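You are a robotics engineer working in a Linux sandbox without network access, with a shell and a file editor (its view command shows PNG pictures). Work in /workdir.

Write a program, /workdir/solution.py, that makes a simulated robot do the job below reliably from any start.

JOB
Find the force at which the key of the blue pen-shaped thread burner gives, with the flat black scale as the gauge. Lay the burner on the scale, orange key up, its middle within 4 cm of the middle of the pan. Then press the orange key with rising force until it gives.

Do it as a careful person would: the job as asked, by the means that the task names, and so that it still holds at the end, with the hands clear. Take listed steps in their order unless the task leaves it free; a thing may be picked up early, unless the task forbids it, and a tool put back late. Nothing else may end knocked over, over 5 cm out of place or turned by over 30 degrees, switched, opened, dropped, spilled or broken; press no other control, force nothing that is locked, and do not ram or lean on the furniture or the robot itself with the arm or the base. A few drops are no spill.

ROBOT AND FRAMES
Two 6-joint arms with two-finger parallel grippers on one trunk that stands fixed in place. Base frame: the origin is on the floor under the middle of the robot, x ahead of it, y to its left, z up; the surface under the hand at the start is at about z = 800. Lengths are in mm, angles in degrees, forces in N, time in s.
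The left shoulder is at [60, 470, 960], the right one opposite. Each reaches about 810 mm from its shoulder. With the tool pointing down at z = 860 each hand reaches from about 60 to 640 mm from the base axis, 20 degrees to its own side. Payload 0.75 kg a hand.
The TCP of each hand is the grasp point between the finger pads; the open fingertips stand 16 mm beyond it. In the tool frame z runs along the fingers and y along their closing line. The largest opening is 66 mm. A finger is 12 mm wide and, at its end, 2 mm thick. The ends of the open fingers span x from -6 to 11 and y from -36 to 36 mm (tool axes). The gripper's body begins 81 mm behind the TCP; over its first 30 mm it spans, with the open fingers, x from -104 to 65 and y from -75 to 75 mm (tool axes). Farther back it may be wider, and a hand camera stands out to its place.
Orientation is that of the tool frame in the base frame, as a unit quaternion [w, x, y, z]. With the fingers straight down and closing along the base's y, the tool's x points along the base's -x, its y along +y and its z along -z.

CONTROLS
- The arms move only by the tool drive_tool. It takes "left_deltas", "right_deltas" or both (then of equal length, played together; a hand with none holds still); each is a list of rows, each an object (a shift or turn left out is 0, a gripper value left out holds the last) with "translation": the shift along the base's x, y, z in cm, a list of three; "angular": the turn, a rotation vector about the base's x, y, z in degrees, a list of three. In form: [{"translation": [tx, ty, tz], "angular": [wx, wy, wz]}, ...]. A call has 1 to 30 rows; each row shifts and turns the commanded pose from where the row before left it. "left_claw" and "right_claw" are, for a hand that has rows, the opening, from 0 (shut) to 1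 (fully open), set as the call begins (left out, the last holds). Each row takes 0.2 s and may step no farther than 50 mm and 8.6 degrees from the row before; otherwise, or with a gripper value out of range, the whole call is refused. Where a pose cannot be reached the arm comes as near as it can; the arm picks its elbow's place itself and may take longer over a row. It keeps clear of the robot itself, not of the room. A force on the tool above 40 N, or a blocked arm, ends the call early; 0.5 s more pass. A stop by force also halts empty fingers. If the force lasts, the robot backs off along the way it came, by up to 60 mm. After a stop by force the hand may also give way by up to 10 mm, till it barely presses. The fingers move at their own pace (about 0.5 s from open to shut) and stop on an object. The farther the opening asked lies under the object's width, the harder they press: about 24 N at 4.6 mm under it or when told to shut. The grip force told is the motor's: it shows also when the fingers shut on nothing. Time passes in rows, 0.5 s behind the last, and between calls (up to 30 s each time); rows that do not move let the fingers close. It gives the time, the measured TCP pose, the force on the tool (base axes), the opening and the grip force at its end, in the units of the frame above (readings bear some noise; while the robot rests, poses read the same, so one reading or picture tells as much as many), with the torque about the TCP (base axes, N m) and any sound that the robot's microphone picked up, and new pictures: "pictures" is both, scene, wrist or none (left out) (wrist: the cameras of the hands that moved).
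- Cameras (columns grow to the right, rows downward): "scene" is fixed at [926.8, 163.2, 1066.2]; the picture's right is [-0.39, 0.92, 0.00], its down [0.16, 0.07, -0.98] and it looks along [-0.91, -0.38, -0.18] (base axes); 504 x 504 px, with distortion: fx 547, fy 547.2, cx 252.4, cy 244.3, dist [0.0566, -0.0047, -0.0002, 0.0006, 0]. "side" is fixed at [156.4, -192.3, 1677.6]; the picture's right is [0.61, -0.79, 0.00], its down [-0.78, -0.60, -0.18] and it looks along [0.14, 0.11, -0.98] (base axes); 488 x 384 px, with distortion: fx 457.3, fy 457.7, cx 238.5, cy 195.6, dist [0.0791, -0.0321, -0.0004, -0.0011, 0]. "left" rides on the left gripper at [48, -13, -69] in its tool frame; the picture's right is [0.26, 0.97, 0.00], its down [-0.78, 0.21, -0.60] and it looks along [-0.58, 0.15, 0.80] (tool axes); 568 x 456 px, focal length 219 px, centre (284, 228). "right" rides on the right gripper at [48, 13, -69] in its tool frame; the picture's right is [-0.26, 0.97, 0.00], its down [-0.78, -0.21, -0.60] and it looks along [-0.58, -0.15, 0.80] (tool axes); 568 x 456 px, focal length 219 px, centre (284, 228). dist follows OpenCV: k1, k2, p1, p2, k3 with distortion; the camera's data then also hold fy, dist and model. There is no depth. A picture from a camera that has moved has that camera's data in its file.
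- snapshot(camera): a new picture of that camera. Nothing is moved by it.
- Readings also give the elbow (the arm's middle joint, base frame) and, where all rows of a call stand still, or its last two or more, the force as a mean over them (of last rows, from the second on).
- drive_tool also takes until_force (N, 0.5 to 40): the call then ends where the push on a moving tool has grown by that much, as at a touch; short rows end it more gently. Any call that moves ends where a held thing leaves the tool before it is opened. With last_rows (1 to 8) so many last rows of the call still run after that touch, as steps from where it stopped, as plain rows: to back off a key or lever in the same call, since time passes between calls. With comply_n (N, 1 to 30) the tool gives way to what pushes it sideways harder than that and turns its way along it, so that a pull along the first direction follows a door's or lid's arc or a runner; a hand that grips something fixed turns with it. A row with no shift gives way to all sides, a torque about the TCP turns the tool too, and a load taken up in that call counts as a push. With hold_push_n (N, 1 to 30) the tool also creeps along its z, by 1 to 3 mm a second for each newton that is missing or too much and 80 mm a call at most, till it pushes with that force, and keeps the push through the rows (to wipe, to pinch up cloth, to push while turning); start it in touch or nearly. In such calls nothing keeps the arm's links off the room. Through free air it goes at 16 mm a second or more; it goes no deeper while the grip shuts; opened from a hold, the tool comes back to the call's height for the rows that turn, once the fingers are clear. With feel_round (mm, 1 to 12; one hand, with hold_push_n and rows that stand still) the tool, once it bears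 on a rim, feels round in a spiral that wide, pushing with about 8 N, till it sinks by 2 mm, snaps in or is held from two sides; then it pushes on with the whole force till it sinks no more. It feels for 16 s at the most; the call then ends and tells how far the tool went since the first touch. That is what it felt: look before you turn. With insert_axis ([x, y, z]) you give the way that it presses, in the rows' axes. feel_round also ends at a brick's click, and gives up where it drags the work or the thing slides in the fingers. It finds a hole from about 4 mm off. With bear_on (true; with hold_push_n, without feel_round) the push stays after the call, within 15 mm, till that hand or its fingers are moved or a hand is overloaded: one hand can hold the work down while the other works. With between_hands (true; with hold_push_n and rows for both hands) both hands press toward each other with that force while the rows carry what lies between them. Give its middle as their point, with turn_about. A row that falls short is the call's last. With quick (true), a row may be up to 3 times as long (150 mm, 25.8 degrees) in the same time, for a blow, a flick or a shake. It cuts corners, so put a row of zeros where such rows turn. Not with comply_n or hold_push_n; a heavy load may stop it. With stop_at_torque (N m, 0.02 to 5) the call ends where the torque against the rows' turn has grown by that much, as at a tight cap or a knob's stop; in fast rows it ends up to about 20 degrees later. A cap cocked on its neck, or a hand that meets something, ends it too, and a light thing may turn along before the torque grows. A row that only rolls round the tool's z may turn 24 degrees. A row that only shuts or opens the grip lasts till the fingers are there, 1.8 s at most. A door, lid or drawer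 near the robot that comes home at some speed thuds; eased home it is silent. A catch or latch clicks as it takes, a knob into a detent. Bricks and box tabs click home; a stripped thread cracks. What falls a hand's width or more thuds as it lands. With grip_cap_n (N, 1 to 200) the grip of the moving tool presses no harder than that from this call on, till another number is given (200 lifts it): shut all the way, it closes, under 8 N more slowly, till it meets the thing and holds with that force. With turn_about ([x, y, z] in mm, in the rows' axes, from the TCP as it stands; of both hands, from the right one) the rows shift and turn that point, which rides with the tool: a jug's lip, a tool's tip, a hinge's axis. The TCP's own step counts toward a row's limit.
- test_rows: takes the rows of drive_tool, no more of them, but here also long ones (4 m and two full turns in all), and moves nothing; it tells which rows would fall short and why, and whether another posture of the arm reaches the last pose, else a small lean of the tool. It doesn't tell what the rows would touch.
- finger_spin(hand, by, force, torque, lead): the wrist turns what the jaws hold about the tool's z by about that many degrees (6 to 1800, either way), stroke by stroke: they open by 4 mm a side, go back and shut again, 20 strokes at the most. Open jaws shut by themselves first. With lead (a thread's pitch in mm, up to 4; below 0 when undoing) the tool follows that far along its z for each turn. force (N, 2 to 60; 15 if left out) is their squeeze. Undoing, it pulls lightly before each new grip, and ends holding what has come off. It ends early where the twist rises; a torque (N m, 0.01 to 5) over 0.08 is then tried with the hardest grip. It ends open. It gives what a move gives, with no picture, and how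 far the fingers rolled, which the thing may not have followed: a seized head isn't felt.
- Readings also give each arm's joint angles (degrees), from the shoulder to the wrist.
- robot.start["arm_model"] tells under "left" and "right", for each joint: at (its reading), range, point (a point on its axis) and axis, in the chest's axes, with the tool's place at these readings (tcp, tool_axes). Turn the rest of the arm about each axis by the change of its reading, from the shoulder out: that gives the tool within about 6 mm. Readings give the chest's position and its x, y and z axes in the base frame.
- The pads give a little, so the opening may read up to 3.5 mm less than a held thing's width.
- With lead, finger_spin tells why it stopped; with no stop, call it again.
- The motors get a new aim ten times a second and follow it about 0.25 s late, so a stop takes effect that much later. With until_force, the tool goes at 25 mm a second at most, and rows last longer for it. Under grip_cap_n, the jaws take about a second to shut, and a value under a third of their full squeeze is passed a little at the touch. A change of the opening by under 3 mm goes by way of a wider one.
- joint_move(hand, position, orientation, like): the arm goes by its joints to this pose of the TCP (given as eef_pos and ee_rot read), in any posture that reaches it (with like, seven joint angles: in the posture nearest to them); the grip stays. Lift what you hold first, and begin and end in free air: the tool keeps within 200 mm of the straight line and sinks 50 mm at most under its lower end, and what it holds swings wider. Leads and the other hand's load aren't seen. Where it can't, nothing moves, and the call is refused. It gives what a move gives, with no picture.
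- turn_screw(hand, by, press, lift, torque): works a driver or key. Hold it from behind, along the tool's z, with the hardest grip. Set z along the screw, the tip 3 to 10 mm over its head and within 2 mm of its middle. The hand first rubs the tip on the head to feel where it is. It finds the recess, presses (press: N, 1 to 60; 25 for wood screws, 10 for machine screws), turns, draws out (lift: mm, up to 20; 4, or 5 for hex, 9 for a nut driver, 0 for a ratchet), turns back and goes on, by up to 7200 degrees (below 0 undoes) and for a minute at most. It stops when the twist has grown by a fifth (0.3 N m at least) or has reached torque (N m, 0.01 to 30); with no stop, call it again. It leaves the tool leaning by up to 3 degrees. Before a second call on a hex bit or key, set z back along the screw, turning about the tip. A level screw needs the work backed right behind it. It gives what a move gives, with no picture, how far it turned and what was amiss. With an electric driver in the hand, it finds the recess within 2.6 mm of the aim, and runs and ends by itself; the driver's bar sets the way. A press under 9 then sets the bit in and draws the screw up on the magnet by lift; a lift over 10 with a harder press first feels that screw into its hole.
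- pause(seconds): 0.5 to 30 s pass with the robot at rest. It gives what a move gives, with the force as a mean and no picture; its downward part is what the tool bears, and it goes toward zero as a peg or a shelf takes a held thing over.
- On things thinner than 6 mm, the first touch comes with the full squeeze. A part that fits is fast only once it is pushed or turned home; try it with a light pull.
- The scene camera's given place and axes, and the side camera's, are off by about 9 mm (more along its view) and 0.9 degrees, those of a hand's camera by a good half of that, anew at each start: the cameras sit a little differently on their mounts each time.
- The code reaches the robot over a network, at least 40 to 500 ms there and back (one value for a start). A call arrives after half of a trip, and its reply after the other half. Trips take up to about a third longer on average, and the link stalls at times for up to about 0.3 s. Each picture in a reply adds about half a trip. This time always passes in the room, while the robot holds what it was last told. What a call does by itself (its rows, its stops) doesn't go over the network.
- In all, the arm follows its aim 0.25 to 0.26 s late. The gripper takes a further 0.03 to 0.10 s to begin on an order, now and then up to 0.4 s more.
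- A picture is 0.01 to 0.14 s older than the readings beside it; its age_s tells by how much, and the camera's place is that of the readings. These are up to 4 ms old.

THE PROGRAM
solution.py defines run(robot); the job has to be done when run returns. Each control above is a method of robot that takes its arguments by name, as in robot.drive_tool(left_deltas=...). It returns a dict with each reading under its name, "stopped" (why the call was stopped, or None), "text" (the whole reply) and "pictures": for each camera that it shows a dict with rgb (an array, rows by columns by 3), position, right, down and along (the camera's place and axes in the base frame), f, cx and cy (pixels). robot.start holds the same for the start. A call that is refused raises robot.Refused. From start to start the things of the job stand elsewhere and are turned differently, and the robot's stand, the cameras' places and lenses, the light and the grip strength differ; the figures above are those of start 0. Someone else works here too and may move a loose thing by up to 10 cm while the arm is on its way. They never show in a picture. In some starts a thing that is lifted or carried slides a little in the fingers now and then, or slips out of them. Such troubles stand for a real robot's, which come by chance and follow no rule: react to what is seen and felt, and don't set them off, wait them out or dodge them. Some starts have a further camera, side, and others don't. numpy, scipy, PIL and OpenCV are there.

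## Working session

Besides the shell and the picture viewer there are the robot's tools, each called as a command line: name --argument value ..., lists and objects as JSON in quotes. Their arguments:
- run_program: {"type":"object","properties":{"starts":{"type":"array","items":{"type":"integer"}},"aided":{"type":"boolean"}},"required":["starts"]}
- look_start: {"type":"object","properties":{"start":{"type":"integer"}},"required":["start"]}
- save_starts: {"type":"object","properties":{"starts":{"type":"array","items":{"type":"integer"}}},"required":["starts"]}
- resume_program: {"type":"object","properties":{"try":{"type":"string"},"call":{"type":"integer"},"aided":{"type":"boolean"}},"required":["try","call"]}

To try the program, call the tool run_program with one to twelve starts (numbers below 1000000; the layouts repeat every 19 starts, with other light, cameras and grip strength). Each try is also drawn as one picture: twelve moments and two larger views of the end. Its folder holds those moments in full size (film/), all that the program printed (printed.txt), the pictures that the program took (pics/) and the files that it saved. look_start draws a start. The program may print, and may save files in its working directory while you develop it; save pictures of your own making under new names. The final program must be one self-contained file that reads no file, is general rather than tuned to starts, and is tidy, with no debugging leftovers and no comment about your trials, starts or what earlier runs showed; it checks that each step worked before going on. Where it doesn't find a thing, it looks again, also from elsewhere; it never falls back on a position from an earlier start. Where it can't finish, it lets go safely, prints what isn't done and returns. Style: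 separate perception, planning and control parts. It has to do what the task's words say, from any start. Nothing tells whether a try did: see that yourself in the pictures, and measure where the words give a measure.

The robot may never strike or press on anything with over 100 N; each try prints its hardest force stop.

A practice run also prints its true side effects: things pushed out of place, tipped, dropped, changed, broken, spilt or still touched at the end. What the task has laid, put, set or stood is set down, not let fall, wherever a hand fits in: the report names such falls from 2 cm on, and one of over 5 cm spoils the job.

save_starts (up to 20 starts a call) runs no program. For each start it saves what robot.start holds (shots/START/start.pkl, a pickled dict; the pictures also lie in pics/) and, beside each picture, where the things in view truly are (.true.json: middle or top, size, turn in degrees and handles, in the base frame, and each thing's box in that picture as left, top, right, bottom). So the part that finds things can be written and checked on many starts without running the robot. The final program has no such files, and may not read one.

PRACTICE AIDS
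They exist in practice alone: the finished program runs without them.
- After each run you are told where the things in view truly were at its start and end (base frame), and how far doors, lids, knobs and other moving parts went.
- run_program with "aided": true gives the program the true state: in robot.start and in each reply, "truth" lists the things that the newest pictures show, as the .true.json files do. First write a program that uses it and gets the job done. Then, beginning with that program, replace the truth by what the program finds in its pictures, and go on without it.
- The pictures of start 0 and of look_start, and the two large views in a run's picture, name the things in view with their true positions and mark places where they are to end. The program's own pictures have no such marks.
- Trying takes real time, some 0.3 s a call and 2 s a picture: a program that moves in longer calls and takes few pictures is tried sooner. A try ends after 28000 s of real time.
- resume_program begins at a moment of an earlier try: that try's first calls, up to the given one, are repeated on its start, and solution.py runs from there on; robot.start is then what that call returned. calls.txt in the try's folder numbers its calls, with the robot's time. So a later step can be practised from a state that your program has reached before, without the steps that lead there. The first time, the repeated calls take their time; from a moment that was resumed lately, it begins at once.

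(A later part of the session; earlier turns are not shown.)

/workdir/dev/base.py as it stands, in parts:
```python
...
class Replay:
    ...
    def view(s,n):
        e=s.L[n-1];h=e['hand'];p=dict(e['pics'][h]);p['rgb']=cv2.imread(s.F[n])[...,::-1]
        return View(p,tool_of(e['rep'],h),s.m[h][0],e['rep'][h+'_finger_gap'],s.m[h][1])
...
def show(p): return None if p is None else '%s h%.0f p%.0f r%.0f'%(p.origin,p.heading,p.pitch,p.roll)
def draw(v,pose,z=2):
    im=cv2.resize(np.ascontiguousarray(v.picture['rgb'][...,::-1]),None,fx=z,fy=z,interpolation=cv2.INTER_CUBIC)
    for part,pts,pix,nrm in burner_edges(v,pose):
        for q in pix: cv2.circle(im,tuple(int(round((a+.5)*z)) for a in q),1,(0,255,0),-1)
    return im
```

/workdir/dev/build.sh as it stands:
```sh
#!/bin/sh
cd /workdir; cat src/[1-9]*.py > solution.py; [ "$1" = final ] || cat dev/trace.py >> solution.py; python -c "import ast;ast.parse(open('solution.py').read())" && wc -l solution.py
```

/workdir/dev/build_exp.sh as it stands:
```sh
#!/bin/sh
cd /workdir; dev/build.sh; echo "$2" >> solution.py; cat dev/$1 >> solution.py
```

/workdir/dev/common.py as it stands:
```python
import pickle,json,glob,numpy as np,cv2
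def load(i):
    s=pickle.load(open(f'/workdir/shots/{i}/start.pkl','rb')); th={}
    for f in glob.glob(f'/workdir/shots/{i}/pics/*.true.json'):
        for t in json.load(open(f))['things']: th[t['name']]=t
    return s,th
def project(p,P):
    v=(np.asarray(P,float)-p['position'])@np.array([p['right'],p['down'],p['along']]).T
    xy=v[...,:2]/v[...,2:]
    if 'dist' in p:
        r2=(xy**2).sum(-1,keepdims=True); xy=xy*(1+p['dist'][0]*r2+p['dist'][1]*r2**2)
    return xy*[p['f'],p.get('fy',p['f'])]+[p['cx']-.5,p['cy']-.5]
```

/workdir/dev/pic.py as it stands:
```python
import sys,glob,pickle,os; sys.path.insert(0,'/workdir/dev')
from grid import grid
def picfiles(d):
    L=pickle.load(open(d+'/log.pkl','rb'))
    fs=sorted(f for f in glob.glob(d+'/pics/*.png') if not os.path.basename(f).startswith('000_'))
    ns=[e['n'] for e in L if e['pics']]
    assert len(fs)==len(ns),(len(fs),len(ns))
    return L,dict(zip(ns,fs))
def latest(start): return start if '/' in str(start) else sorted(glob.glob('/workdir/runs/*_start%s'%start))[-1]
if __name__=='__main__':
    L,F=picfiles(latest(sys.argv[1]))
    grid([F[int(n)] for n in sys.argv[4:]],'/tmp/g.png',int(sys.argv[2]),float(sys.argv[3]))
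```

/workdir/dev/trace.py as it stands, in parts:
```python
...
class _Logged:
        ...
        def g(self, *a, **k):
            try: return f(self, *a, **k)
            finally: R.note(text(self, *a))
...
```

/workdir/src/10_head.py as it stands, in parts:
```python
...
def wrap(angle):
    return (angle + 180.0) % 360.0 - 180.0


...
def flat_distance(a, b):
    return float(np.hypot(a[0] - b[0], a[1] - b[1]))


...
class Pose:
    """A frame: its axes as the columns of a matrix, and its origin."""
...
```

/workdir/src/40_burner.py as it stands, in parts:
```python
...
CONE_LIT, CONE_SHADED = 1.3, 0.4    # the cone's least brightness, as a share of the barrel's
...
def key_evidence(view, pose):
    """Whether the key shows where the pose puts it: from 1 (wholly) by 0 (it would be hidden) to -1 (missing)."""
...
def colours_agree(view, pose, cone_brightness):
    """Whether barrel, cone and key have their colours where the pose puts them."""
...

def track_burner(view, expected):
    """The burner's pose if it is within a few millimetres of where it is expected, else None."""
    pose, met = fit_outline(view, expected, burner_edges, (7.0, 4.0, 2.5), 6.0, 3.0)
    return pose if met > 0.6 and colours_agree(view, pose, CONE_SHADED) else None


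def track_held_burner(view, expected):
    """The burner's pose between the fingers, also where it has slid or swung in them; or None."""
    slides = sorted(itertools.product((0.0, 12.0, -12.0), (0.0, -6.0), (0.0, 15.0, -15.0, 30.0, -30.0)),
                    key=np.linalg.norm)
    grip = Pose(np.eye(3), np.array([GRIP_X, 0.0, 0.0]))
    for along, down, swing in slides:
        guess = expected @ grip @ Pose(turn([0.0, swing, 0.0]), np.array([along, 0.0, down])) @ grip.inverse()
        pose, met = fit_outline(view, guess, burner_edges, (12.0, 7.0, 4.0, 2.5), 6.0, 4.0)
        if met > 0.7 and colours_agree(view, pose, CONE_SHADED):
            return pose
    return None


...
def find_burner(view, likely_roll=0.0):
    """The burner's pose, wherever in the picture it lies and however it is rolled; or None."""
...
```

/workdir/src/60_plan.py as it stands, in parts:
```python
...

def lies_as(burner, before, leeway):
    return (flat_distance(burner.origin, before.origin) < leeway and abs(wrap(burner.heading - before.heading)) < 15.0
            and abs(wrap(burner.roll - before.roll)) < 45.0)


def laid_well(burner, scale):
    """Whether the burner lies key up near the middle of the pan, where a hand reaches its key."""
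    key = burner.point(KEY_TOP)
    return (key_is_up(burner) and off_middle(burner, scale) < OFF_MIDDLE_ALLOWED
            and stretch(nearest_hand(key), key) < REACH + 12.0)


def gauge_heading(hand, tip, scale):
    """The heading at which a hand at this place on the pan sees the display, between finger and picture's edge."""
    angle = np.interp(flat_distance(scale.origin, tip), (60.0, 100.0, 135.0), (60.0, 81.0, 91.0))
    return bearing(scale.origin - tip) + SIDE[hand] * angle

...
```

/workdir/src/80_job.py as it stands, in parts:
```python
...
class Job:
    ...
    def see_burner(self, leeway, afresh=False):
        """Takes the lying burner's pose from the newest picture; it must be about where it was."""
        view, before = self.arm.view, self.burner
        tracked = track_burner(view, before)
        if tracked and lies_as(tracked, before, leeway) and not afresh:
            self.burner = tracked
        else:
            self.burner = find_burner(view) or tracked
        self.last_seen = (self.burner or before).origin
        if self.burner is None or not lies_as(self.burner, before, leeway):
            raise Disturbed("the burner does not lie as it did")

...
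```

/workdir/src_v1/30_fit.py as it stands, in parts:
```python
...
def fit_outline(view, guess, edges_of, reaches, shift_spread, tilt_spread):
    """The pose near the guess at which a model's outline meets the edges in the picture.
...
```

```bash
cd /workdir; python - <<'E'
p='src/40_burner.py'; s=open(p).read()
a=s.index('def track_burner'); b=s.index('def track_held_burner')
s=s[:a]+'''def lies_as(burner, before, leeway):
    return (flat_distance(burner.origin, before.origin) < leeway and abs(wrap(burner.heading - before.heading)) < 15.0
            and abs(wrap(burner.roll - before.roll)) < 45.0)


def track_burner(view, expected, leeway):
    """The burner's pose if it lies about as expected, else None."""
    for shift in sorted(itertools.product((0.0, 8.0, -8.0), (0.0, 8.0, -8.0), [0.0]), key=np.linalg.norm):
        guess = Pose(expected.axes, expected.origin + shift)
        pose, met = fit_outline(view, guess, burner_edges, (7.0, 4.0, 2.5), 6.0, 3.0)
        if met > 0.6 and lies_as(pose, expected, leeway) and colours_agree(view, pose, CONE_SHADED):
            return pose
    return None


'''+s[b:]
open(p,'w').write(s)
p='src/60_plan.py'; s=open(p).read()
a=s.index('def lies_as'); b=s.index('def laid_well')
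s=s[:a]+s[b:]
open(p,'w').write(s)
p='src/80_job.py'; s=open(p).read()
a=s.index("        tracked = track_burner(view, before)"); b=s.index("        self.last_seen = (self.burner or before)")
s=s[:a]+'''        found = find_burner(view, before.roll) if afresh else None
        self.burner = found or track_burner(view, before, leeway) or find_burner(view, before.roll)
'''+s[b:]
open(p,'w').write(s)
E
cat > dev/r3.py <<'E'
# chain test: track from the previous noted pose
from base import *
from multiprocessing import Pool
def one(d):
    R=Replay(d); out=[]; cnt=0; prev=None
    for e in R.L:
        n=e['n']
        if any(x.startswith('H ') for x in e['notes']): prev=None
        if n not in R.F or not any(x.startswith('B [') or x.startswith('found B [') for x in e['notes']): continue
        if e['hand'] not in R.m: continue
        v=R.view(n); p=R.pose(n)
        if prev is not None and e['by'].split('<')[1:2]!=['travel']:
            cnt+=1
            q=track_burner(v,prev,20.) ; how='T'
            if q is None: q=find_burner(v,prev.roll); how='F'
            if q is None or not (np.linalg.norm(q.origin-p.origin)<5 and lies_as(q,p,5)) or how=='F': out.append('%d %s prev %s noted %s | %s %s'%(n,e['by'][:22],show(prev),show(p),how,show(q)))
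            if q is not None: p=q
        prev=p
    return d,cnt,out
ds=sum([sorted(glob.glob('/workdir/runs/%s*'%a)) for a in sys.argv[1:]],[])
with Pool(os.cpu_count()) as P:
    for d,cnt,out in P.imap(one,ds):
        print(d[-11:],cnt,len(out)); [print('   ',o) for o in out[:14]]
E
time OMP_NUM_THREADS=1 python dev/r3.py 012 014 013_start71 2>&1 | cut -c1-200
```

```text
012_start57 10 1
    3 go<pick_up<move_burner prev [ 333.2 -186.4  810.4] h-28 p1 r-1 noted [ 292.5 -147.8  809.6] h-28 p1 r-1 | F [ 292.6 -147.9  809.7] h-28 p1 r-1
012_start58 11 0
012_start59 37 2
    8 look<let_go<free_hand prev [ 265.6 -349.2  806.8] h175 p-4 r-1 noted [ 304.3 -410.2  812.1] h173 p-2 r-4 | F [ 304.3 -410.2  812.1] h173 p-2 r-4
    61 go<pick_up<roll_burner prev [385.  -10.7 830.5] h-141 p-1 r-87 noted [391.  -10.6 820.8] h-142 p3 r-91 | T [384.4 -19.4 826.2] h-141 p1 r-100
012_start60 7 0
012_start61 11 1
    7 look<let_go<free_hand prev [260.  -64.9 817. ] h175 p3 r0 noted [ 305.9 -135.8  816.7] h171 p1 r0 | F [ 306.  -135.8  816.7] h171 p0 r-0
012_start62 8 0
012_start63 7 0
012_start64 10 0
012_start65 7 0
012_start66 7 0
012_start67 7 0
012_start68 11 0
014_start69 26 0
014_start70 35 1
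    104 go<approach<pick_up prev [380.8 159.  835.4] h145 p4 r-90 noted [376.4 158.8 831.2] h147 p4 r-93 | T [374.5 155.1 836.5] h147 p5 r-90
014_start73 32 0
014_start74 41 18
    56 go<approach<pick_up prev [361.1 147.4 830.4] h152 p0 r2 noted [368.8 154.1 839.3] h151 p3 r-103 | T [369.3 152.5 835. ] h152 p-0 r-3
    62 go<approach<pick_up prev [361.3 146.2 836. ] h151 p-3 r3 noted [369.1 154.8 838.5] h151 p2 r-101 | T [369.3 153.2 834.5] h152 p-1 r-0
    68 go<approach<pick_up prev [361.3 146.2 836.4] h151 p-4 r2 noted [369.  155.2 838.6] h151 p3 r-100 | T [369.9 152.6 833.8] h152 p-1 r1
    74 go<approach<pick_up prev [361.4 146.3 836. ] h151 p-4 r2 noted [369.1 154.6 837.9] h151 p2 r-101 | T [369.8 152.3 833.4] h152 p-1 r1
    80 go<approach<pick_up prev [361.4 146.  835.6] h151 p-3 r2 noted [369.  155.1 838.4] h151 p3 r-100 | T [369.8 152.7 833.8] h152 p-1 r1
    112 approach<pick_up<roll_ prev [373.1 135.1 831.3] h151 p1 r-177 noted [373.2 135.1 831.7] h151 p3 r-178 | T [373.7 136.7 824.3] h148 p-6 r-162
    113 go<approach<pick_up prev [373.7 136.7 824.3] h148 p-6 r-162 noted [367.4 139.  825.7] h153 p3 r-93 | T [364.  133.8 833. ] h146 p-4 r-161
    116 look<let_go<free_hand prev [364.  133.8 833. ] h146 p-4 r-161 noted [366.6 138.5 826.1] h153 p4 r-93 | T [363.1 133.  833.9] h146 p-4 r-161
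    120 look<let_go<free_hand prev [373.  136.9 829.5] h151 p0 r-173 noted [373.1 136.6 830.1] h151 p0 r96 | T [376.5 138.2 819.5] h148 p-9 r-159
    124 look<let_go<free_hand prev [373.3 135.1 831.3] h151 p2 r-177 noted [373.2 135.1 831.2] h151 p2 r-178 | T [375.2 136.2 821. ] h148 p-7 r-164
    126 approach<pick_up<roll_ prev [372.8 135.3 831.7] h151 p2 r-177 noted [373.4 135.6 831.6] h151 p3 r-177 | T [373.4 137.5 823.1] h148 p-8 r-166
    127 go<approach<pick_up prev [373.4 137.5 823.1] h148 p-8 r-166 noted [408.5 148.  794.9] h142 p-8 r180 | T [362.9 132.5 835.5] h143 p-8 r-166
    130 look<let_go<free_hand prev [362.9 132.5 835.5] h143 p-8 r-166 noted [366.1 138.5 826.1] h153 p4 r-93 | T [361.  128.4 839.7] h142 p-9 r-168
    134 look<let_go<free_hand prev [373.1 136.7 829.7] h151 p0 r-173 noted [372.9 136.8 829.6] h151 p0 r-173 | T [377.5 137.6 819.3] h148 p-7 r-161
013_start71 44 7
    125 go<approach<pick_up prev [374.   55.  832.6] h137 p4 r-177 noted [375.9  56.3 831.1] h138 p3 r-172 | T [378.1  56.7 823.1] h136 p-4 r-163
    126 go<approach<pick_up prev [378.1  56.7 823.1] h136 p-4 r-163 noted [377.2  56.7 831.3] h138 p3 r-179 | T [382.7  56.4 821.7] h135 p-3 r-162
    127 go<approach<pick_up prev [382.7  56.4 821.7] h135 p-3 r-162 noted [377.7  56.9 830.5] h138 p2 r-179 | T [382.3  56.1 823.2] h136 p-2 r-161
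    159 look<let_go<free_hand prev [368.5  82.  829.7] h145 p2 r-176 noted [366.1  81.8 836.4] h146 p6 r-91 | T [377.5  77.2 825.2] h144 p5 r-170
    162 go<approach<pick_up prev [365.   80.8 839.3] h145 p8 r-89 noted [391.3  84.  809.1] h143 p1 r-87 | T [383.1  87.7 812.5] h140 p-2 r-96
    164 look<let_go<free_hand prev [383.1  87.7 812.5] h140 p-2 r-96 noted [364.4  83.9 829.8] h147 p4 r-94 | T [392.2  86.9 804.7] h140 p-3 r-95
    166 go<approach<pick_up prev [366.   81.9 837.1] h146 p6 r-93 noted [385.5  84.  813.7] h144 p1 r-97 | T [365.3  83.6 830.1] h147 p5 r-92
real	0m17.914s
user	0m30.917s
sys	0m0.873s
```

```bash
cd /workdir; python - <<'E'
p='src/40_burner.py'; s=open(p).read()
a=s.index('def lies_as'); b=s.index('def track_held_burner')
s=s[:a]+'''def lies_as(burner, before, leeway):
    return (max(flat_distance(burner.origin, before.origin), abs(burner.origin[2] - before.origin[2])) < leeway
            and abs(wrap(burner.heading - before.heading)) < 15.0 and abs(wrap(burner.roll - before.roll)) < 45.0)


def track_burner(view, expected, leeway):
    """The burner's pose if it lies about as expected, else None."""
    best, best_met = None, 0.6
    for shift in sorted(itertools.product((0.0, 8.0, -8.0), (0.0, 8.0, -8.0), [0.0]), key=np.linalg.norm):
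        guess = Pose(expected.axes, expected.origin + shift)
        pose, met = fit_outline(view, guess, burner_edges, (7.0, 4.0, 2.5), 6.0, 3.0)
        if met > best_met and lies_as(pose, expected, leeway) and colours_agree(view, pose, CONE_SHADED):
            best, best_met = pose, met
        if best_met > 0.85:
            break
    return best


'''+s[b:]
open(p,'w').write(s)
E
time OMP_NUM_THREADS=1 python dev/r3.py 012 014_start69 014_start70 014_start73 013_start71 013_start69 013_start73 2>&1 | cut -c1-200
```

```text
012_start57 10 1
    3 go<pick_up<move_burner prev [ 333.2 -186.4  810.4] h-28 p1 r-1 noted [ 292.5 -147.8  809.6] h-28 p1 r-1 | F [ 292.6 -147.9  809.7] h-28 p1 r-1
012_start58 11 0
012_start59 37 2
    8 look<let_go<free_hand prev [ 265.6 -349.2  806.8] h175 p-4 r-1 noted [ 304.3 -410.2  812.1] h173 p-2 r-4 | F [ 304.3 -410.2  812.1] h173 p-2 r-4
    61 go<pick_up<roll_burner prev [385.  -10.7 830.5] h-141 p-1 r-87 noted [391.  -10.6 820.8] h-142 p3 r-91 | T [384.4 -19.4 826.2] h-141 p1 r-100
012_start60 7 0
012_start61 11 1
    7 look<let_go<free_hand prev [260.  -64.9 817. ] h175 p3 r0 noted [ 305.9 -135.8  816.7] h171 p1 r0 | F [ 306.  -135.8  816.7] h171 p0 r-0
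012_start62 8 0
012_start63 7 0
012_start64 10 0
012_start65 7 0
012_start66 7 0
012_start67 7 0
012_start68 11 0
014_start69 26 1
    85 go<approach<pick_up prev [410.1  93.5 836.7] h148 p2 r-98 noted [411.3  94.  834.7] h147 p0 r-101 | T [407.3  91.6 838.8] h149 p3 r-96
014_start70 35 2
    86 go<approach<pick_up prev [376.3 151.5 833.7] h144 p3 r-89 noted [393.1 152.4 811.3] h141 p-3 r-91 | T [370.1 148.7 834.4] h147 p6 r-88
    91 go<approach<pick_up prev [374.1 153.1 831. ] h146 p3 r-97 noted [375.2 153.9 829.9] h145 p3 r-98 | T [379.1 156.4 825.3] h145 p1 r-106
014_start73 32 0
013_start71 44 8
    102 go<approach<pick_up prev [380.4  71.6 834.2] h141 p2 r0 noted [380.5  71.3 834.5] h141 p2 r1 | T [382.6  67.8 831.1] h141 p0 r3
    125 go<approach<pick_up prev [374.   55.  832.6] h137 p4 r-177 noted [375.9  56.3 831.1] h138 p3 r-172 | T [378.1  56.7 823.1] h136 p-4 r-163
    126 go<approach<pick_up prev [378.1  56.7 823.1] h136 p-4 r-163 noted [377.2  56.7 831.3] h138 p3 r-179 | T [382.7  56.4 821.7] h135 p-3 r-162
    127 go<approach<pick_up prev [382.7  56.4 821.7] h135 p-3 r-162 noted [377.7  56.9 830.5] h138 p2 r-179 | T [380.3  58.1 822.4] h136 p-1 r-146
    151 go<approach<pick_up prev [360.2  83.1 834.5] h158 p9 r-174 noted [362.2  86.1 830.8] h156 p5 r-173 | T [347.8  81.7 840.8] h161 p9 r-175
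    159 look<let_go<free_hand prev [368.5  82.  829.7] h145 p2 r-176 noted [366.1  81.8 836.4] h146 p6 r-91 | T [377.5  77.2 825.2] h144 p5 r-170
    162 go<approach<pick_up prev [365.   80.8 839.3] h145 p8 r-89 noted [391.3  84.  809.1] h143 p1 r-87 | T [364.1  83.6 830.6] h147 p5 r-93
    166 go<approach<pick_up prev [366.   81.9 837.1] h146 p6 r-93 noted [385.5  84.  813.7] h144 p1 r-97 | T [365.3  83.6 830.1] h147 p5 r-92
013_start69 68 6
    119 look<let_go<free_hand prev [434.5  91.6 836.4] h165 p6 r-87 noted [436.3  91.8 830.7] h164 p2 r-1 | F [436.1  91.8 831. ] h164 p2 r-1
    122 go<approach<pick_up prev [436.8  92.9 830.2] h165 p2 r-2 noted [430.   93.  833.4] h162 p3 r-5 | T [429.8  91.1 827.7] h161 p5 r-6
    200 go<approach<pick_up prev [427.7 111.5 829.5] h159 p2 r-2 noted [422.2 112.1 832.7] h160 p-4 r-3 | T [420.9 110.  826.3] h157 p4 r-4
    234 go<approach<pick_up prev [437.   85.6 836.5] h162 p1 r-99 noted [439.7  87.  833.8] h161 p-1 r-105 | T [436.3  84.3 837.1] h163 p2 r-98
    312 go<approach<pick_up prev [406.9  79.8 836. ] h152 p1 r-100 noted [406.9  79.6 835.1] h152 p0 r-101 | T [403.1  76.5 839.5] h154 p4 r-96
    384 measure<next_step<_nex prev [423.3  86.  828.3] h157 p1 r4 noted [422.5  89.8 828.7] h157 p0 r4 | T [417.3  90.5 832.5] h152 p-12 r-0
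013_start73 65 2
    6 go<approach<pick_up prev [ 349.6 -133.1  813.3] h37 p0 r-3 noted [ 328.6 -185.9  811.5] h38 p2 r-2 | F [ 328.6 -185.9  811.3] h38 p2 r-3
    42 look<let_go<free_hand prev [322.4  20.8 832.7] h-120 p-1 r-3 noted [323.5  16.8 839.4] h-133 p2 r-90 | F [323.5  16.8 839.4] h-133 p2 r-92
real	0m26.076s
user	0m47.058s
sys	0m0.951s
```

```bash
cd /workdir; python - <<'E'
p='src/40_burner.py'; s=open(p).read()
a=s.index('def track_burner'); b=s.index('def track_held_burner')
s=s[:a]+'''def track_burner(view, expected, leeway):
    """The burner's pose if it lies about as expected, else None. A farther fit must be clearly better to count."""
    best, least_met = None, 0.6
    for shift in sorted(itertools.product((0.0, 8.0, -8.0), (0.0, 8.0, -8.0), [0.0]), key=np.linalg.norm):
        guess = Pose(expected.axes, expected.origin + shift)
        pose, met = fit_outline(view, guess, burner_edges, (7.0, 4.0, 2.5), 6.0, 3.0)
        if met > least_met and lies_as(pose, expected, leeway) and colours_agree(view, pose, CONE_SHADED):
            best, least_met = pose, met + 0.15
        if least_met > 0.95:
            break
    return best


'''+s[b:]
open(p,'w').write(s)
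E
time OMP_NUM_THREADS=1 python dev/r3.py 012 014_start69 014_start70 014_start73 013_start69 013_start73 2>&1 | cut -c1-200 | grep -v " 0$"; python - <<'E'
import sys; sys.path.insert(0,'/workdir/dev')
from base import *
R=Replay('/workdir/runs/013_start69'); v=R.view(384); p=R.pose(384)
print(fit_outline(v,p,burner_edges,(7.,4.,2.5),6.,3.)[1], key_evidence(v,p))
cv2.imwrite('/tmp/g.png',draw(v,p,2))
E
```

```text
012_start57 10 1
    3 go<pick_up<move_burner prev [ 333.2 -186.4  810.4] h-28 p1 r-1 noted [ 292.5 -147.8  809.6] h-28 p1 r-1 | F [ 292.6 -147.9  809.7] h-28 p1 r-1
012_start59 37 2
    8 look<let_go<free_hand prev [ 265.6 -349.2  806.8] h175 p-4 r-1 noted [ 304.3 -410.2  812.1] h173 p-2 r-4 | F [ 304.3 -410.2  812.1] h173 p-2 r-4
    61 go<pick_up<roll_burner prev [385.  -10.7 830.5] h-141 p-1 r-87 noted [391.  -10.6 820.8] h-142 p3 r-91 | T [384.4 -19.4 826.2] h-141 p1 r-100
012_start61 11 1
    7 look<let_go<free_hand prev [260.  -64.9 817. ] h175 p3 r0 noted [ 305.9 -135.8  816.7] h171 p1 r0 | F [ 306.  -135.8  816.7] h171 p0 r-0
014_start70 35 1
    86 go<approach<pick_up prev [376.3 151.5 833.7] h144 p3 r-89 noted [393.1 152.4 811.3] h141 p-3 r-91 | T [370.1 148.7 834.4] h147 p6 r-88
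013_start69 68 1
    119 look<let_go<free_hand prev [434.5  91.6 836.4] h165 p6 r-87 noted [436.3  91.8 830.7] h164 p2 r-1 | F [436.1  91.8 831. ] h164 p2 r-1
013_start73 65 2
    6 go<approach<pick_up prev [ 349.6 -133.1  813.3] h37 p0 r-3 noted [ 328.6 -185.9  811.5] h38 p2 r-2 | F [ 328.6 -185.9  811.3] h38 p2 r-3
    42 look<let_go<free_hand prev [322.4  20.8 832.7] h-120 p-1 r-3 noted [323.5  16.8 839.4] h-133 p2 r-90 | F [323.5  16.8 839.4] h-133 p2 r-92
0.7433155080213903 0.9555555582046509
real	0m33.056s
user	0m52.546s
sys	0m0.893s
```

```bash
cd /workdir; dev/build_exp.sh exp_roll.py "EXP_ROLLS, EXP_WAY, EXP_STOP, EXP_MAX = 1, 1.0, False, 16"
```

```text
1422 solution.py
```

run_program --starts '[74,71,78,79]'

```text
start 74: the program ran to its end; ended at 216 s after 130 calls; force stops 0; side effects: none; picture: runs/015_start74/film.png
truly, at the start (base frame, mm): thread burner middle [303.0, -91.0, 809.0], turned -122.0 degrees; tea scale pan top [368.0, 163.0, 818.0], turned -90.0 degrees; thread burner key middle [296.0, -104.0, 821.0], slid to -0.0 (shut 0.0, open 2.0); tea scale middle [350.0, 163.0, 809.0], turned -90.0 degrees; tea scale tare button middle [264.0, 108.0, 819.0], slid to -0.0 (shut 0.0, open 2.0); pencil middle [430.0, -77.0, 804.0], turned -90.0 degrees; third tassel lock tip middle [536.0, -76.0, 842.0], turned to 0.1 degrees (shut -80.0, open 80.0); fifth tassel lock tip middle [538.0, -91.0, 840.0], turned to 0.0 degrees (shut -80.0, open 80.0); fourth tassel lock tip middle [539.0, -84.0, 842.0], turned to 0.0 degrees (shut -80.0, open 80.0); second tassel lock tip middle [537.0, -69.0, 843.0], turned to 0.1 degrees (shut -80.0, open 80.0); first tassel lock tip middle [535.0, -61.0, 841.0], turned to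 1.1 degrees (shut -80.0, open 80.0); fifth tassel lock middle [568.0, -91.0, 857.0], turned to -0.1 degrees (shut -80.0, open 80.0); fourth tassel lock middle [568.0, -87.0, 858.0], turned to -0.1 degrees (shut -80.0, open 80.0); third tassel lock middle [568.0, -82.0, 858.0], turned to -0.1 degrees (shut -80.0, open 80.0); second tassel lock middle [569.0, -78.0, 858.0], turned to -0.1 degrees (shut -80.0, open 80.0); first tassel lock middle [569.0, -73.0, 857.0], turned to -0.1 degrees (shut -80.0, open 80.0)
truly, at the end (base frame, mm): thread burner middle [375.0, 148.0, 827.0], turned 153.0 degrees; tea scale pan top [367.0, 159.0, 818.0], turned -91.0 degrees; thread burner key middle [362.0, 154.0, 839.0], slid to -0.0 (shut 0.0, open 2.0); tea scale middle [349.0, 159.0, 809.0], turned -91.0 degrees; filigree pendant middle [542.0, -426.0, 801.0], turned -52.0 degrees; tea cloth middle [563.0, 382.0, 803.0], its own corners [[485.0, 471.0, 804.0], [479.0, 304.0, 803.0], [637.0, 296.0, 803.0], [642.0, 463.0, 803.0]], 100% lying open; tea scale tare button middle [263.0, 105.0, 819.0], slid to -0.0 (shut 0.0, open 2.0); yellow paper sheet middle [585.0, -420.0, 800.0], its own corners [[480.0, -272.0, 801.0], [480.0, -569.0, 800.0], [690.0, -569.0, 800.0], [690.0, -272.0, 800.0]], 100% lying open; burgundy satin cord middle [592.0, -428.0, 802.0]; tea spoon middle [560.0, 530.0, 807.0], turned -4.0 degrees; pencil middle [430.0, -77.0, 804.0], turned -90.0 degrees; fifth tassel lock tip middle [538.0, -91.0, 840.0], turned to 0.0 degrees (shut -80.0, open 80.0); fourth tassel lock tip middle [539.0, -84.0, 842.0], turned to 0.0 degrees (shut -80.0, open 80.0); third tassel lock tip middle [536.0, -76.0, 842.0], turned to 0.1 degrees (shut -80.0, open 80.0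); fifth tassel lock middle [568.0, -91.0, 857.0], turned to -0.1 degrees (shut -80.0, open 80.0); fourth tassel lock middle [568.0, -87.0, 858.0], turned to -0.1 degrees (shut -80.0, open 80.0)
truly, parts that move: thread burner key slides from 0 (shut) to 2 (open) mm: -0 at the start, -0 to 1.8 on the way, -0 at the end; tea scale tare button slides from 0 (shut) to 2 (open) mm: -0 at the start, -0 to -0 on the way, -0 at the end; third tassel lock tip turns from -80 (shut) to 80 (open) degrees: 0.1 at the start, 0.1 to 0.1 on the way, 0.1 at the end; fifth tassel lock tip turns from -80 (shut) to 80 (open) degrees: 0 at the start, 0 to 0 on the way, 0 at the end; fourth tassel lock tip turns from -80 (shut) to 80 (open) degrees: 0 at the start, 0 to 0 on the way, 0 at the end; second tassel lock tip turns from -80 (shut) to 80 (open) degrees: 0.1 at the start, 0.1 to 0.1 on the way, 0.1 at the end; first tassel lock tip turns from -80 (shut) to 80 (open) degrees: 1.1 at the start, 1.1 to 1.1 on the way, 1.1 at the end; fifth tassel lock turns from -80 (shut) to 80 (open) degrees: -0.1 at the start, -0.1 to -0.1 on the way, -0.1 at the end
Looking again, as the burner does not lie as it did.
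EXP roll 1 -> -88
step: roll -88 off 24
step: roll 3 off 18
step: roll 9 off 13
The key gives at about 1.39 N: between 139 g and 145 g on the scale, on top of the burner's own 48 g.

start 71: the program ran to its end; ended at 408 s after 245 calls; force stops 0; side effects: none; picture: runs/015_start71/film.png
truly, at the start (base frame, mm): thread burner middle [255.0, -118.0, 809.0], turned 128.0 degrees; tea scale pan top [368.0, 88.0, 818.0], turned -90.0 degrees; thread burner key middle [246.0, -106.0, 821.0], slid to -0.0 (shut 0.0, open 2.0); tea scale tare button middle [264.0, 33.0, 819.0], slid to -0.0 (shut 0.0, open 2.0); tea scale middle [350.0, 88.0, 809.0], turned -90.0 degrees; pencil middle [430.0, -152.0, 804.0], turned -90.0 degrees; fifth tassel lock tip middle [538.0, -141.0, 840.0], turned to 0.0 degrees (shut -80.0, open 80.0); fourth tassel lock tip middle [539.0, -134.0, 842.0], turned to 0.0 degrees (shut -80.0, open 80.0); third tassel lock tip middle [536.0, -126.0, 842.0], turned to 0.1 degrees (shut -80.0, open 80.0); second tassel lock tip middle [537.0, -119.0, 843.0], turned to 0.1 degrees (shut -80.0, open 80.0); fifth tassel lock middle [568.0, -141.0, 857.0], turned to -0.1 degrees (shut -80.0, open 80.0); first tassel lock tip middle [535.0, -111.0, 841.0], turned to 1.1 degrees (shut -80.0, open 80.0); fourth tassel lock middle [568.0, -137.0, 858.0], turned to -0.1 degrees (shut -80.0, open 80.0); third tassel lock middle [568.0, -132.0, 858.0], turned to -0.1 degrees (shut -80.0, open 80.0); second tassel lock middle [569.0, -128.0, 858.0], turned to -0.1 degrees (shut -80.0, open 80.0); first tassel lock middle [569.0, -123.0, 857.0], turned to -0.1 degrees (shut -80.0, open 80.0)
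truly, at the end (base frame, mm): thread burner middle [358.0, 84.0, 827.0], turned -91.0 degrees; tea scale pan top [368.0, 89.0, 818.0], turned -90.0 degrees; thread burner key middle [358.0, 70.0, 839.0], slid to -0.0 (shut 0.0, open 2.0); filigree pendant middle [542.0, -476.0, 801.0], turned -52.0 degrees; tea cloth middle [563.0, 332.0, 803.0], its own corners [[485.0, 421.0, 804.0], [479.0, 254.0, 803.0], [637.0, 246.0, 803.0], [642.0, 413.0, 803.0]], 100% lying open; pencil middle [430.0, -152.0, 804.0], turned -90.0 degrees; tea spoon middle [560.0, 480.0, 807.0], turned -4.0 degrees; tea scale middle [350.0, 89.0, 809.0], turned -90.0 degrees; yellow paper sheet middle [585.0, -470.0, 800.0], its own corners [[480.0, -322.0, 801.0], [480.0, -619.0, 800.0], [690.0, -619.0, 800.0], [690.0, -322.0, 800.0]], 100% lying open; burgundy satin cord middle [592.0, -478.0, 802.0]; fifth tassel lock tip middle [538.0, -141.0, 840.0], turned to 0.0 degrees (shut -80.0, open 80.0); fourth tassel lock tip middle [539.0, -134.0, 842.0], turned to 0.0 degrees (shut -80.0, open 80.0); third tassel lock tip middle [536.0, -126.0, 842.0], turned to 0.1 degrees (shut -80.0, open 80.0); fifth tassel lock middle [568.0, -141.0, 857.0], turned to -0.1 degrees (shut -80.0, open 80.0); second tassel lock tip middle [537.0, -119.0, 843.0], turned to 0.1 degrees (shut -80.0, open 80.0); fourth tassel lock middle [568.0, -137.0, 858.0], turned to -0.1 degrees (shut -80.0, open 80.0)
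truly, parts that move: thread burner key slides from 0 (shut) to 2 (open) mm: -0 at the start, -0 to 1.8 on the way, -0 at the end; tea scale tare button slides from 0 (shut) to 2 (open) mm: -0 at the start, -0 to -0 on the way, -0 at the end; fifth tassel lock tip turns from -80 (shut) to 80 (open) degrees: 0 at the start, 0 to 0 on the way, 0 at the end; fourth tassel lock tip turns from -80 (shut) to 80 (open) degrees: 0 at the start, 0 to 0 on the way, 0 at the end; third tassel lock tip turns from -80 (shut) to 80 (open) degrees: 0.1 at the start, 0.1 to 0.1 on the way, 0.1 at the end; second tassel lock tip turns from -80 (shut) to 80 (open) degrees: 0.1 at the start, 0.1 to 0.1 on the way, 0.1 at the end; fifth tassel lock turns from -80 (shut) to 80 (open) degrees: -0.1 at the start, -0.1 to -0.1 on the way, -0.1 at the end; first tassel lock tip turns from -80 (shut) to 80 (open) degrees: 1.1 at the start, 1.1 to 1.1 on the way, 1.1 at the end
Looking again, as the burner does not lie as it did.
EXP roll 2 -> -89
step: roll -89 off 34
step: roll 2 off 29
Looking again, as the burner does not lie well on the pan.
step: roll 2 off 27
Looking again, as the burner does not lie well on the pan.
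step: roll 2 off 28
step: roll 1 off 26
step: roll -2 off 11
step: roll -3 off 11
The key gives at about 1.40 N: between 140 g and 146 g on the scale, on top of the burner's own 48 g.

start 78: the program ran to its end; ended at 363 s after 214 calls; force stops 0; side effects: none; picture: runs/015_start78/film.png
truly, at the start (base frame, mm): thread burner middle [260.0, -354.0, 809.0], turned 177.0 degrees; tea scale pan top [368.0, -37.0, 818.0], turned -90.0 degrees; thread burner key middle [245.0, -353.0, 821.0], slid to -0.0 (shut 0.0, open 2.0); tea cloth middle [563.0, 382.0, 803.0], its own corners [[485.0, 471.0, 804.0], [479.0, 304.0, 803.0], [637.0, 296.0, 803.0], [642.0, 464.0, 803.0]], 100% lying open; tea spoon middle [560.0, 530.0, 807.0], turned -4.0 degrees; pencil middle [430.0, -277.0, 804.0], turned -90.0 degrees; pendant bead middle [533.0, -414.0, 805.0], turned to -0.6 degrees (shut -80.0, open 80.0); tea drawer middle [418.0, 400.0, 694.0], slid to 0.0 (shut 0.0, open 320.0); filigree pendant middle [543.0, -426.0, 801.0], turned -52.0 degrees; craft drawer middle [418.0, -400.0, 694.0], slid to 0.0 (shut 0.0, open 320.0); yellow paper sheet middle [585.0, -420.0, 800.0], its own corners [[480.0, -272.0, 801.0], [480.0, -568.0, 800.0], [690.0, -568.0, 800.0], [690.0, -272.0, 800.0]], 100% lying open; burgundy satin cord middle [592.0, -428.0, 802.0]; tea pitcher middle [713.0, 343.0, 837.0], turned 145.0 degrees; tea scale tare button middle [264.0, -92.0, 819.0], slid to -0.0 (shut 0.0, open 2.0)
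truly, at the end (base frame, mm): thread burner middle [381.0, -15.0, 827.0], turned -139.0 degrees; tea scale pan top [368.0, -37.0, 818.0], turned -90.0 degrees; thread burner key middle [370.0, -25.0, 839.0], slid to -0.0 (shut 0.0, open 2.0); pencil middle [430.0, -277.0, 804.0], turned -90.0 degrees; pendant bead middle [533.0, -414.0, 805.0], turned to -0.6 degrees (shut -80.0, open 80.0); filigree pendant middle [543.0, -426.0, 801.0], turned -52.0 degrees; tea cloth middle [563.0, 382.0, 803.0], its own corners [[485.0, 471.0, 804.0], [479.0, 304.0, 803.0], [637.0, 296.0, 803.0], [642.0, 464.0, 803.0]], 100% lying open; tea drawer middle [418.0, 400.0, 694.0], slid to 0.0 (shut 0.0, open 320.0); craft drawer middle [418.0, -400.0, 694.0], slid to 0.0 (shut 0.0, open 320.0); tea scale tare button middle [264.0, -92.0, 819.0], slid to -0.0 (shut 0.0, open 2.0); yellow paper sheet middle [585.0, -420.0, 800.0], its own corners [[480.0, -272.0, 801.0], [480.0, -568.0, 800.0], [690.0, -568.0, 800.0], [690.0, -272.0, 800.0]], 100% lying open; burgundy satin cord middle [592.0, -428.0, 802.0]; tea spoon middle [560.0, 530.0, 807.0], turned -4.0 degrees; tea scale middle [350.0, -37.0, 809.0], turned -90.0 degrees; fifth tassel lock tip middle [538.0, -91.0, 840.0], turned to 0.0 degrees (shut -80.0, open 80.0); fourth tassel lock tip middle [539.0, -83.0, 842.0], turned to 0.0 degrees (shut -80.0, open 80.0)
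truly, parts that move: thread burner key slides from 0 (shut) to 2 (open) mm: -0 at the start, -0 to 1.9 on the way, -0 at the end; pendant bead turns from -80 (shut) to 80 (open) degrees: -0.6 at the start, -0.6 to -0.6 on the way, -0.6 at the end; tea drawer slides from 0 (shut) to 320 (open) mm: 0 at the start, 0 to 0 on the way, 0 at the end; craft drawer slides from 0 (shut) to 320 (open) mm: 0 at the start, 0 to 0 on the way, 0 at the end; tea scale tare button slides from 0 (shut) to 2 (open) mm: -0 at the start, -0 to -0 on the way, -0 at the end; fifth tassel lock tip turns from -80 (shut) to 80 (open) degrees: 0 at the start, 0 to 0 on the way, 0 at the end; fourth tassel lock tip turns from -80 (shut) to 80 (open) degrees: 0 at the start, 0 to 0 on the way, 0 at the end; third tassel lock tip turns from -80 (shut) to 80 (open) degrees: 0.1 at the start, 0.1 to 0.1 on the way, 0.1 at the end
EXP roll -3 -> -88
step: roll -88 off 33
step: roll -2 off 32
Looking again, as the scale is not where it was.
step: roll 2 off 15
Looking again, as the fingertips did not come to rest over the key.
step: roll -4 off 29
step: roll -4 off 25
The key gives at about 1.39 N: between 139 g and 145 g on the scale, on top of the burner's own 48 g.

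start 79: the program ran to its end; ended at 209 s after 142 calls; force stops 0; side effects: none; picture: runs/015_start79/film.png
truly, at the start (base frame, mm): thread burner middle [259.0, -347.0, 809.0], turned 130.0 degrees; tea scale pan top [368.0, -40.0, 818.0], turned -90.0 degrees; thread burner key middle [250.0, -336.0, 821.0], slid to -0.0 (shut 0.0, open 2.0); tea scale tare button middle [264.0, -95.0, 819.0], slid to -0.0 (shut 0.0, open 2.0); tea scale middle [350.0, -40.0, 809.0], turned -90.0 degrees; first tassel lock tip middle [535.0, -61.0, 841.0], turned to 1.1 degrees (shut -80.0, open 80.0); third tassel lock tip middle [536.0, -76.0, 842.0], turned to 0.1 degrees (shut -80.0, open 80.0); second tassel lock tip middle [537.0, -69.0, 843.0], turned to 0.1 degrees (shut -80.0, open 80.0); fourth tassel lock tip middle [539.0, -83.0, 842.0], turned to 0.0 degrees (shut -80.0, open 80.0); fifth tassel lock tip middle [538.0, -91.0, 840.0], turned to 0.0 degrees (shut -80.0, open 80.0); third tassel lock middle [568.0, -82.0, 858.0], turned to -0.1 degrees (shut -80.0, open 80.0); second tassel lock middle [569.0, -77.0, 858.0], turned to -0.1 degrees (shut -80.0, open 80.0); fourth tassel lock middle [568.0, -87.0, 858.0], turned to -0.1 degrees (shut -80.0, open 80.0); first tassel lock middle [569.0, -73.0, 857.0], turned to -0.1 degrees (shut -80.0, open 80.0); fifth tassel lock middle [568.0, -91.0, 857.0], turned to -0.1 degrees (shut -80.0, open 80.0); pencil middle [430.0, -280.0, 804.0], turned -90.0 degrees
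truly, at the end (base frame, mm): thread burner middle [377.0, -28.0, 827.0], turned -145.0 degrees; tea scale pan top [368.0, -40.0, 818.0], turned -90.0 degrees; thread burner key middle [365.0, -37.0, 839.0], slid to -0.0 (shut 0.0, open 2.0); pencil middle [430.0, -280.0, 804.0], turned -90.0 degrees; filigree pendant middle [543.0, -426.0, 801.0], turned -52.0 degrees; tea cloth middle [563.0, 382.0, 803.0], its own corners [[485.0, 471.0, 804.0], [479.0, 304.0, 803.0], [637.0, 296.0, 803.0], [642.0, 464.0, 803.0]], 100% lying open; tea scale tare button middle [264.0, -95.0, 819.0], slid to -0.0 (shut 0.0, open 2.0); yellow paper sheet middle [585.0, -420.0, 800.0], its own corners [[480.0, -272.0, 801.0], [480.0, -568.0, 800.0], [690.0, -568.0, 800.0], [690.0, -272.0, 800.0]], 100% lying open; burgundy satin cord middle [592.0, -428.0, 802.0]; tea spoon middle [560.0, 530.0, 807.0], turned -4.0 degrees; tea scale middle [350.0, -40.0, 809.0], turned -90.0 degrees; fifth tassel lock tip middle [538.0, -91.0, 840.0], turned to 0.0 degrees (shut -80.0, open 80.0); fourth tassel lock tip middle [539.0, -83.0, 842.0], turned to 0.0 degrees (shut -80.0, open 80.0); third tassel lock tip middle [536.0, -76.0, 842.0], turned to 0.1 degrees (shut -80.0, open 80.0); fifth tassel lock middle [568.0, -91.0, 857.0], turned to -0.1 degrees (shut -80.0, open 80.0); fourth tassel lock middle [568.0, -87.0, 858.0], turned to -0.1 degrees (shut -80.0, open 80.0)
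truly, parts that move: thread burner key slides from 0 (shut) to 2 (open) mm: -0 at the start, -0 to 1.8 on the way, -0 at the end; tea scale tare button slides from 0 (shut) to 2 (open) mm: -0 at the start, -0 to -0 on the way, -0 at the end; first tassel lock tip turns from -80 (shut) to 80 (open) degrees: 1.1 at the start, 1.1 to 1.1 on the way, 1.1 at the end; third tassel lock tip turns from -80 (shut) to 80 (open) degrees: 0.1 at the start, 0.1 to 0.1 on the way, 0.1 at the end; second tassel lock tip turns from -80 (shut) to 80 (open) degrees: 0.1 at the start, 0.1 to 0.1 on the way, 0.1 at the end; fourth tassel lock tip turns from -80 (shut) to 80 (open) degrees: 0 at the start, 0 to 0 on the way, 0 at the end; fifth tassel lock tip turns from -80 (shut) to 80 (open) degrees: 0 at the start, 0 to 0 on the way, 0 at the end; third tassel lock turns from -80 (shut) to 80 (open) degrees: -0.1 at the start, -0.1 to -0.1 on the way, -0.1 at the end
Looking again, as the right arm was stopped (stopped in row 6 (right hand): the held thing left the tool; the commanded pose is now the measured one).
EXP roll -5 -> -101
step: roll -101 off 8
step: roll -2 off 15
step: roll -7 off 14
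The key gives at about 1.40 N: between 137 g and 148 g on the scale, on top of the burner's own 48 g.
```

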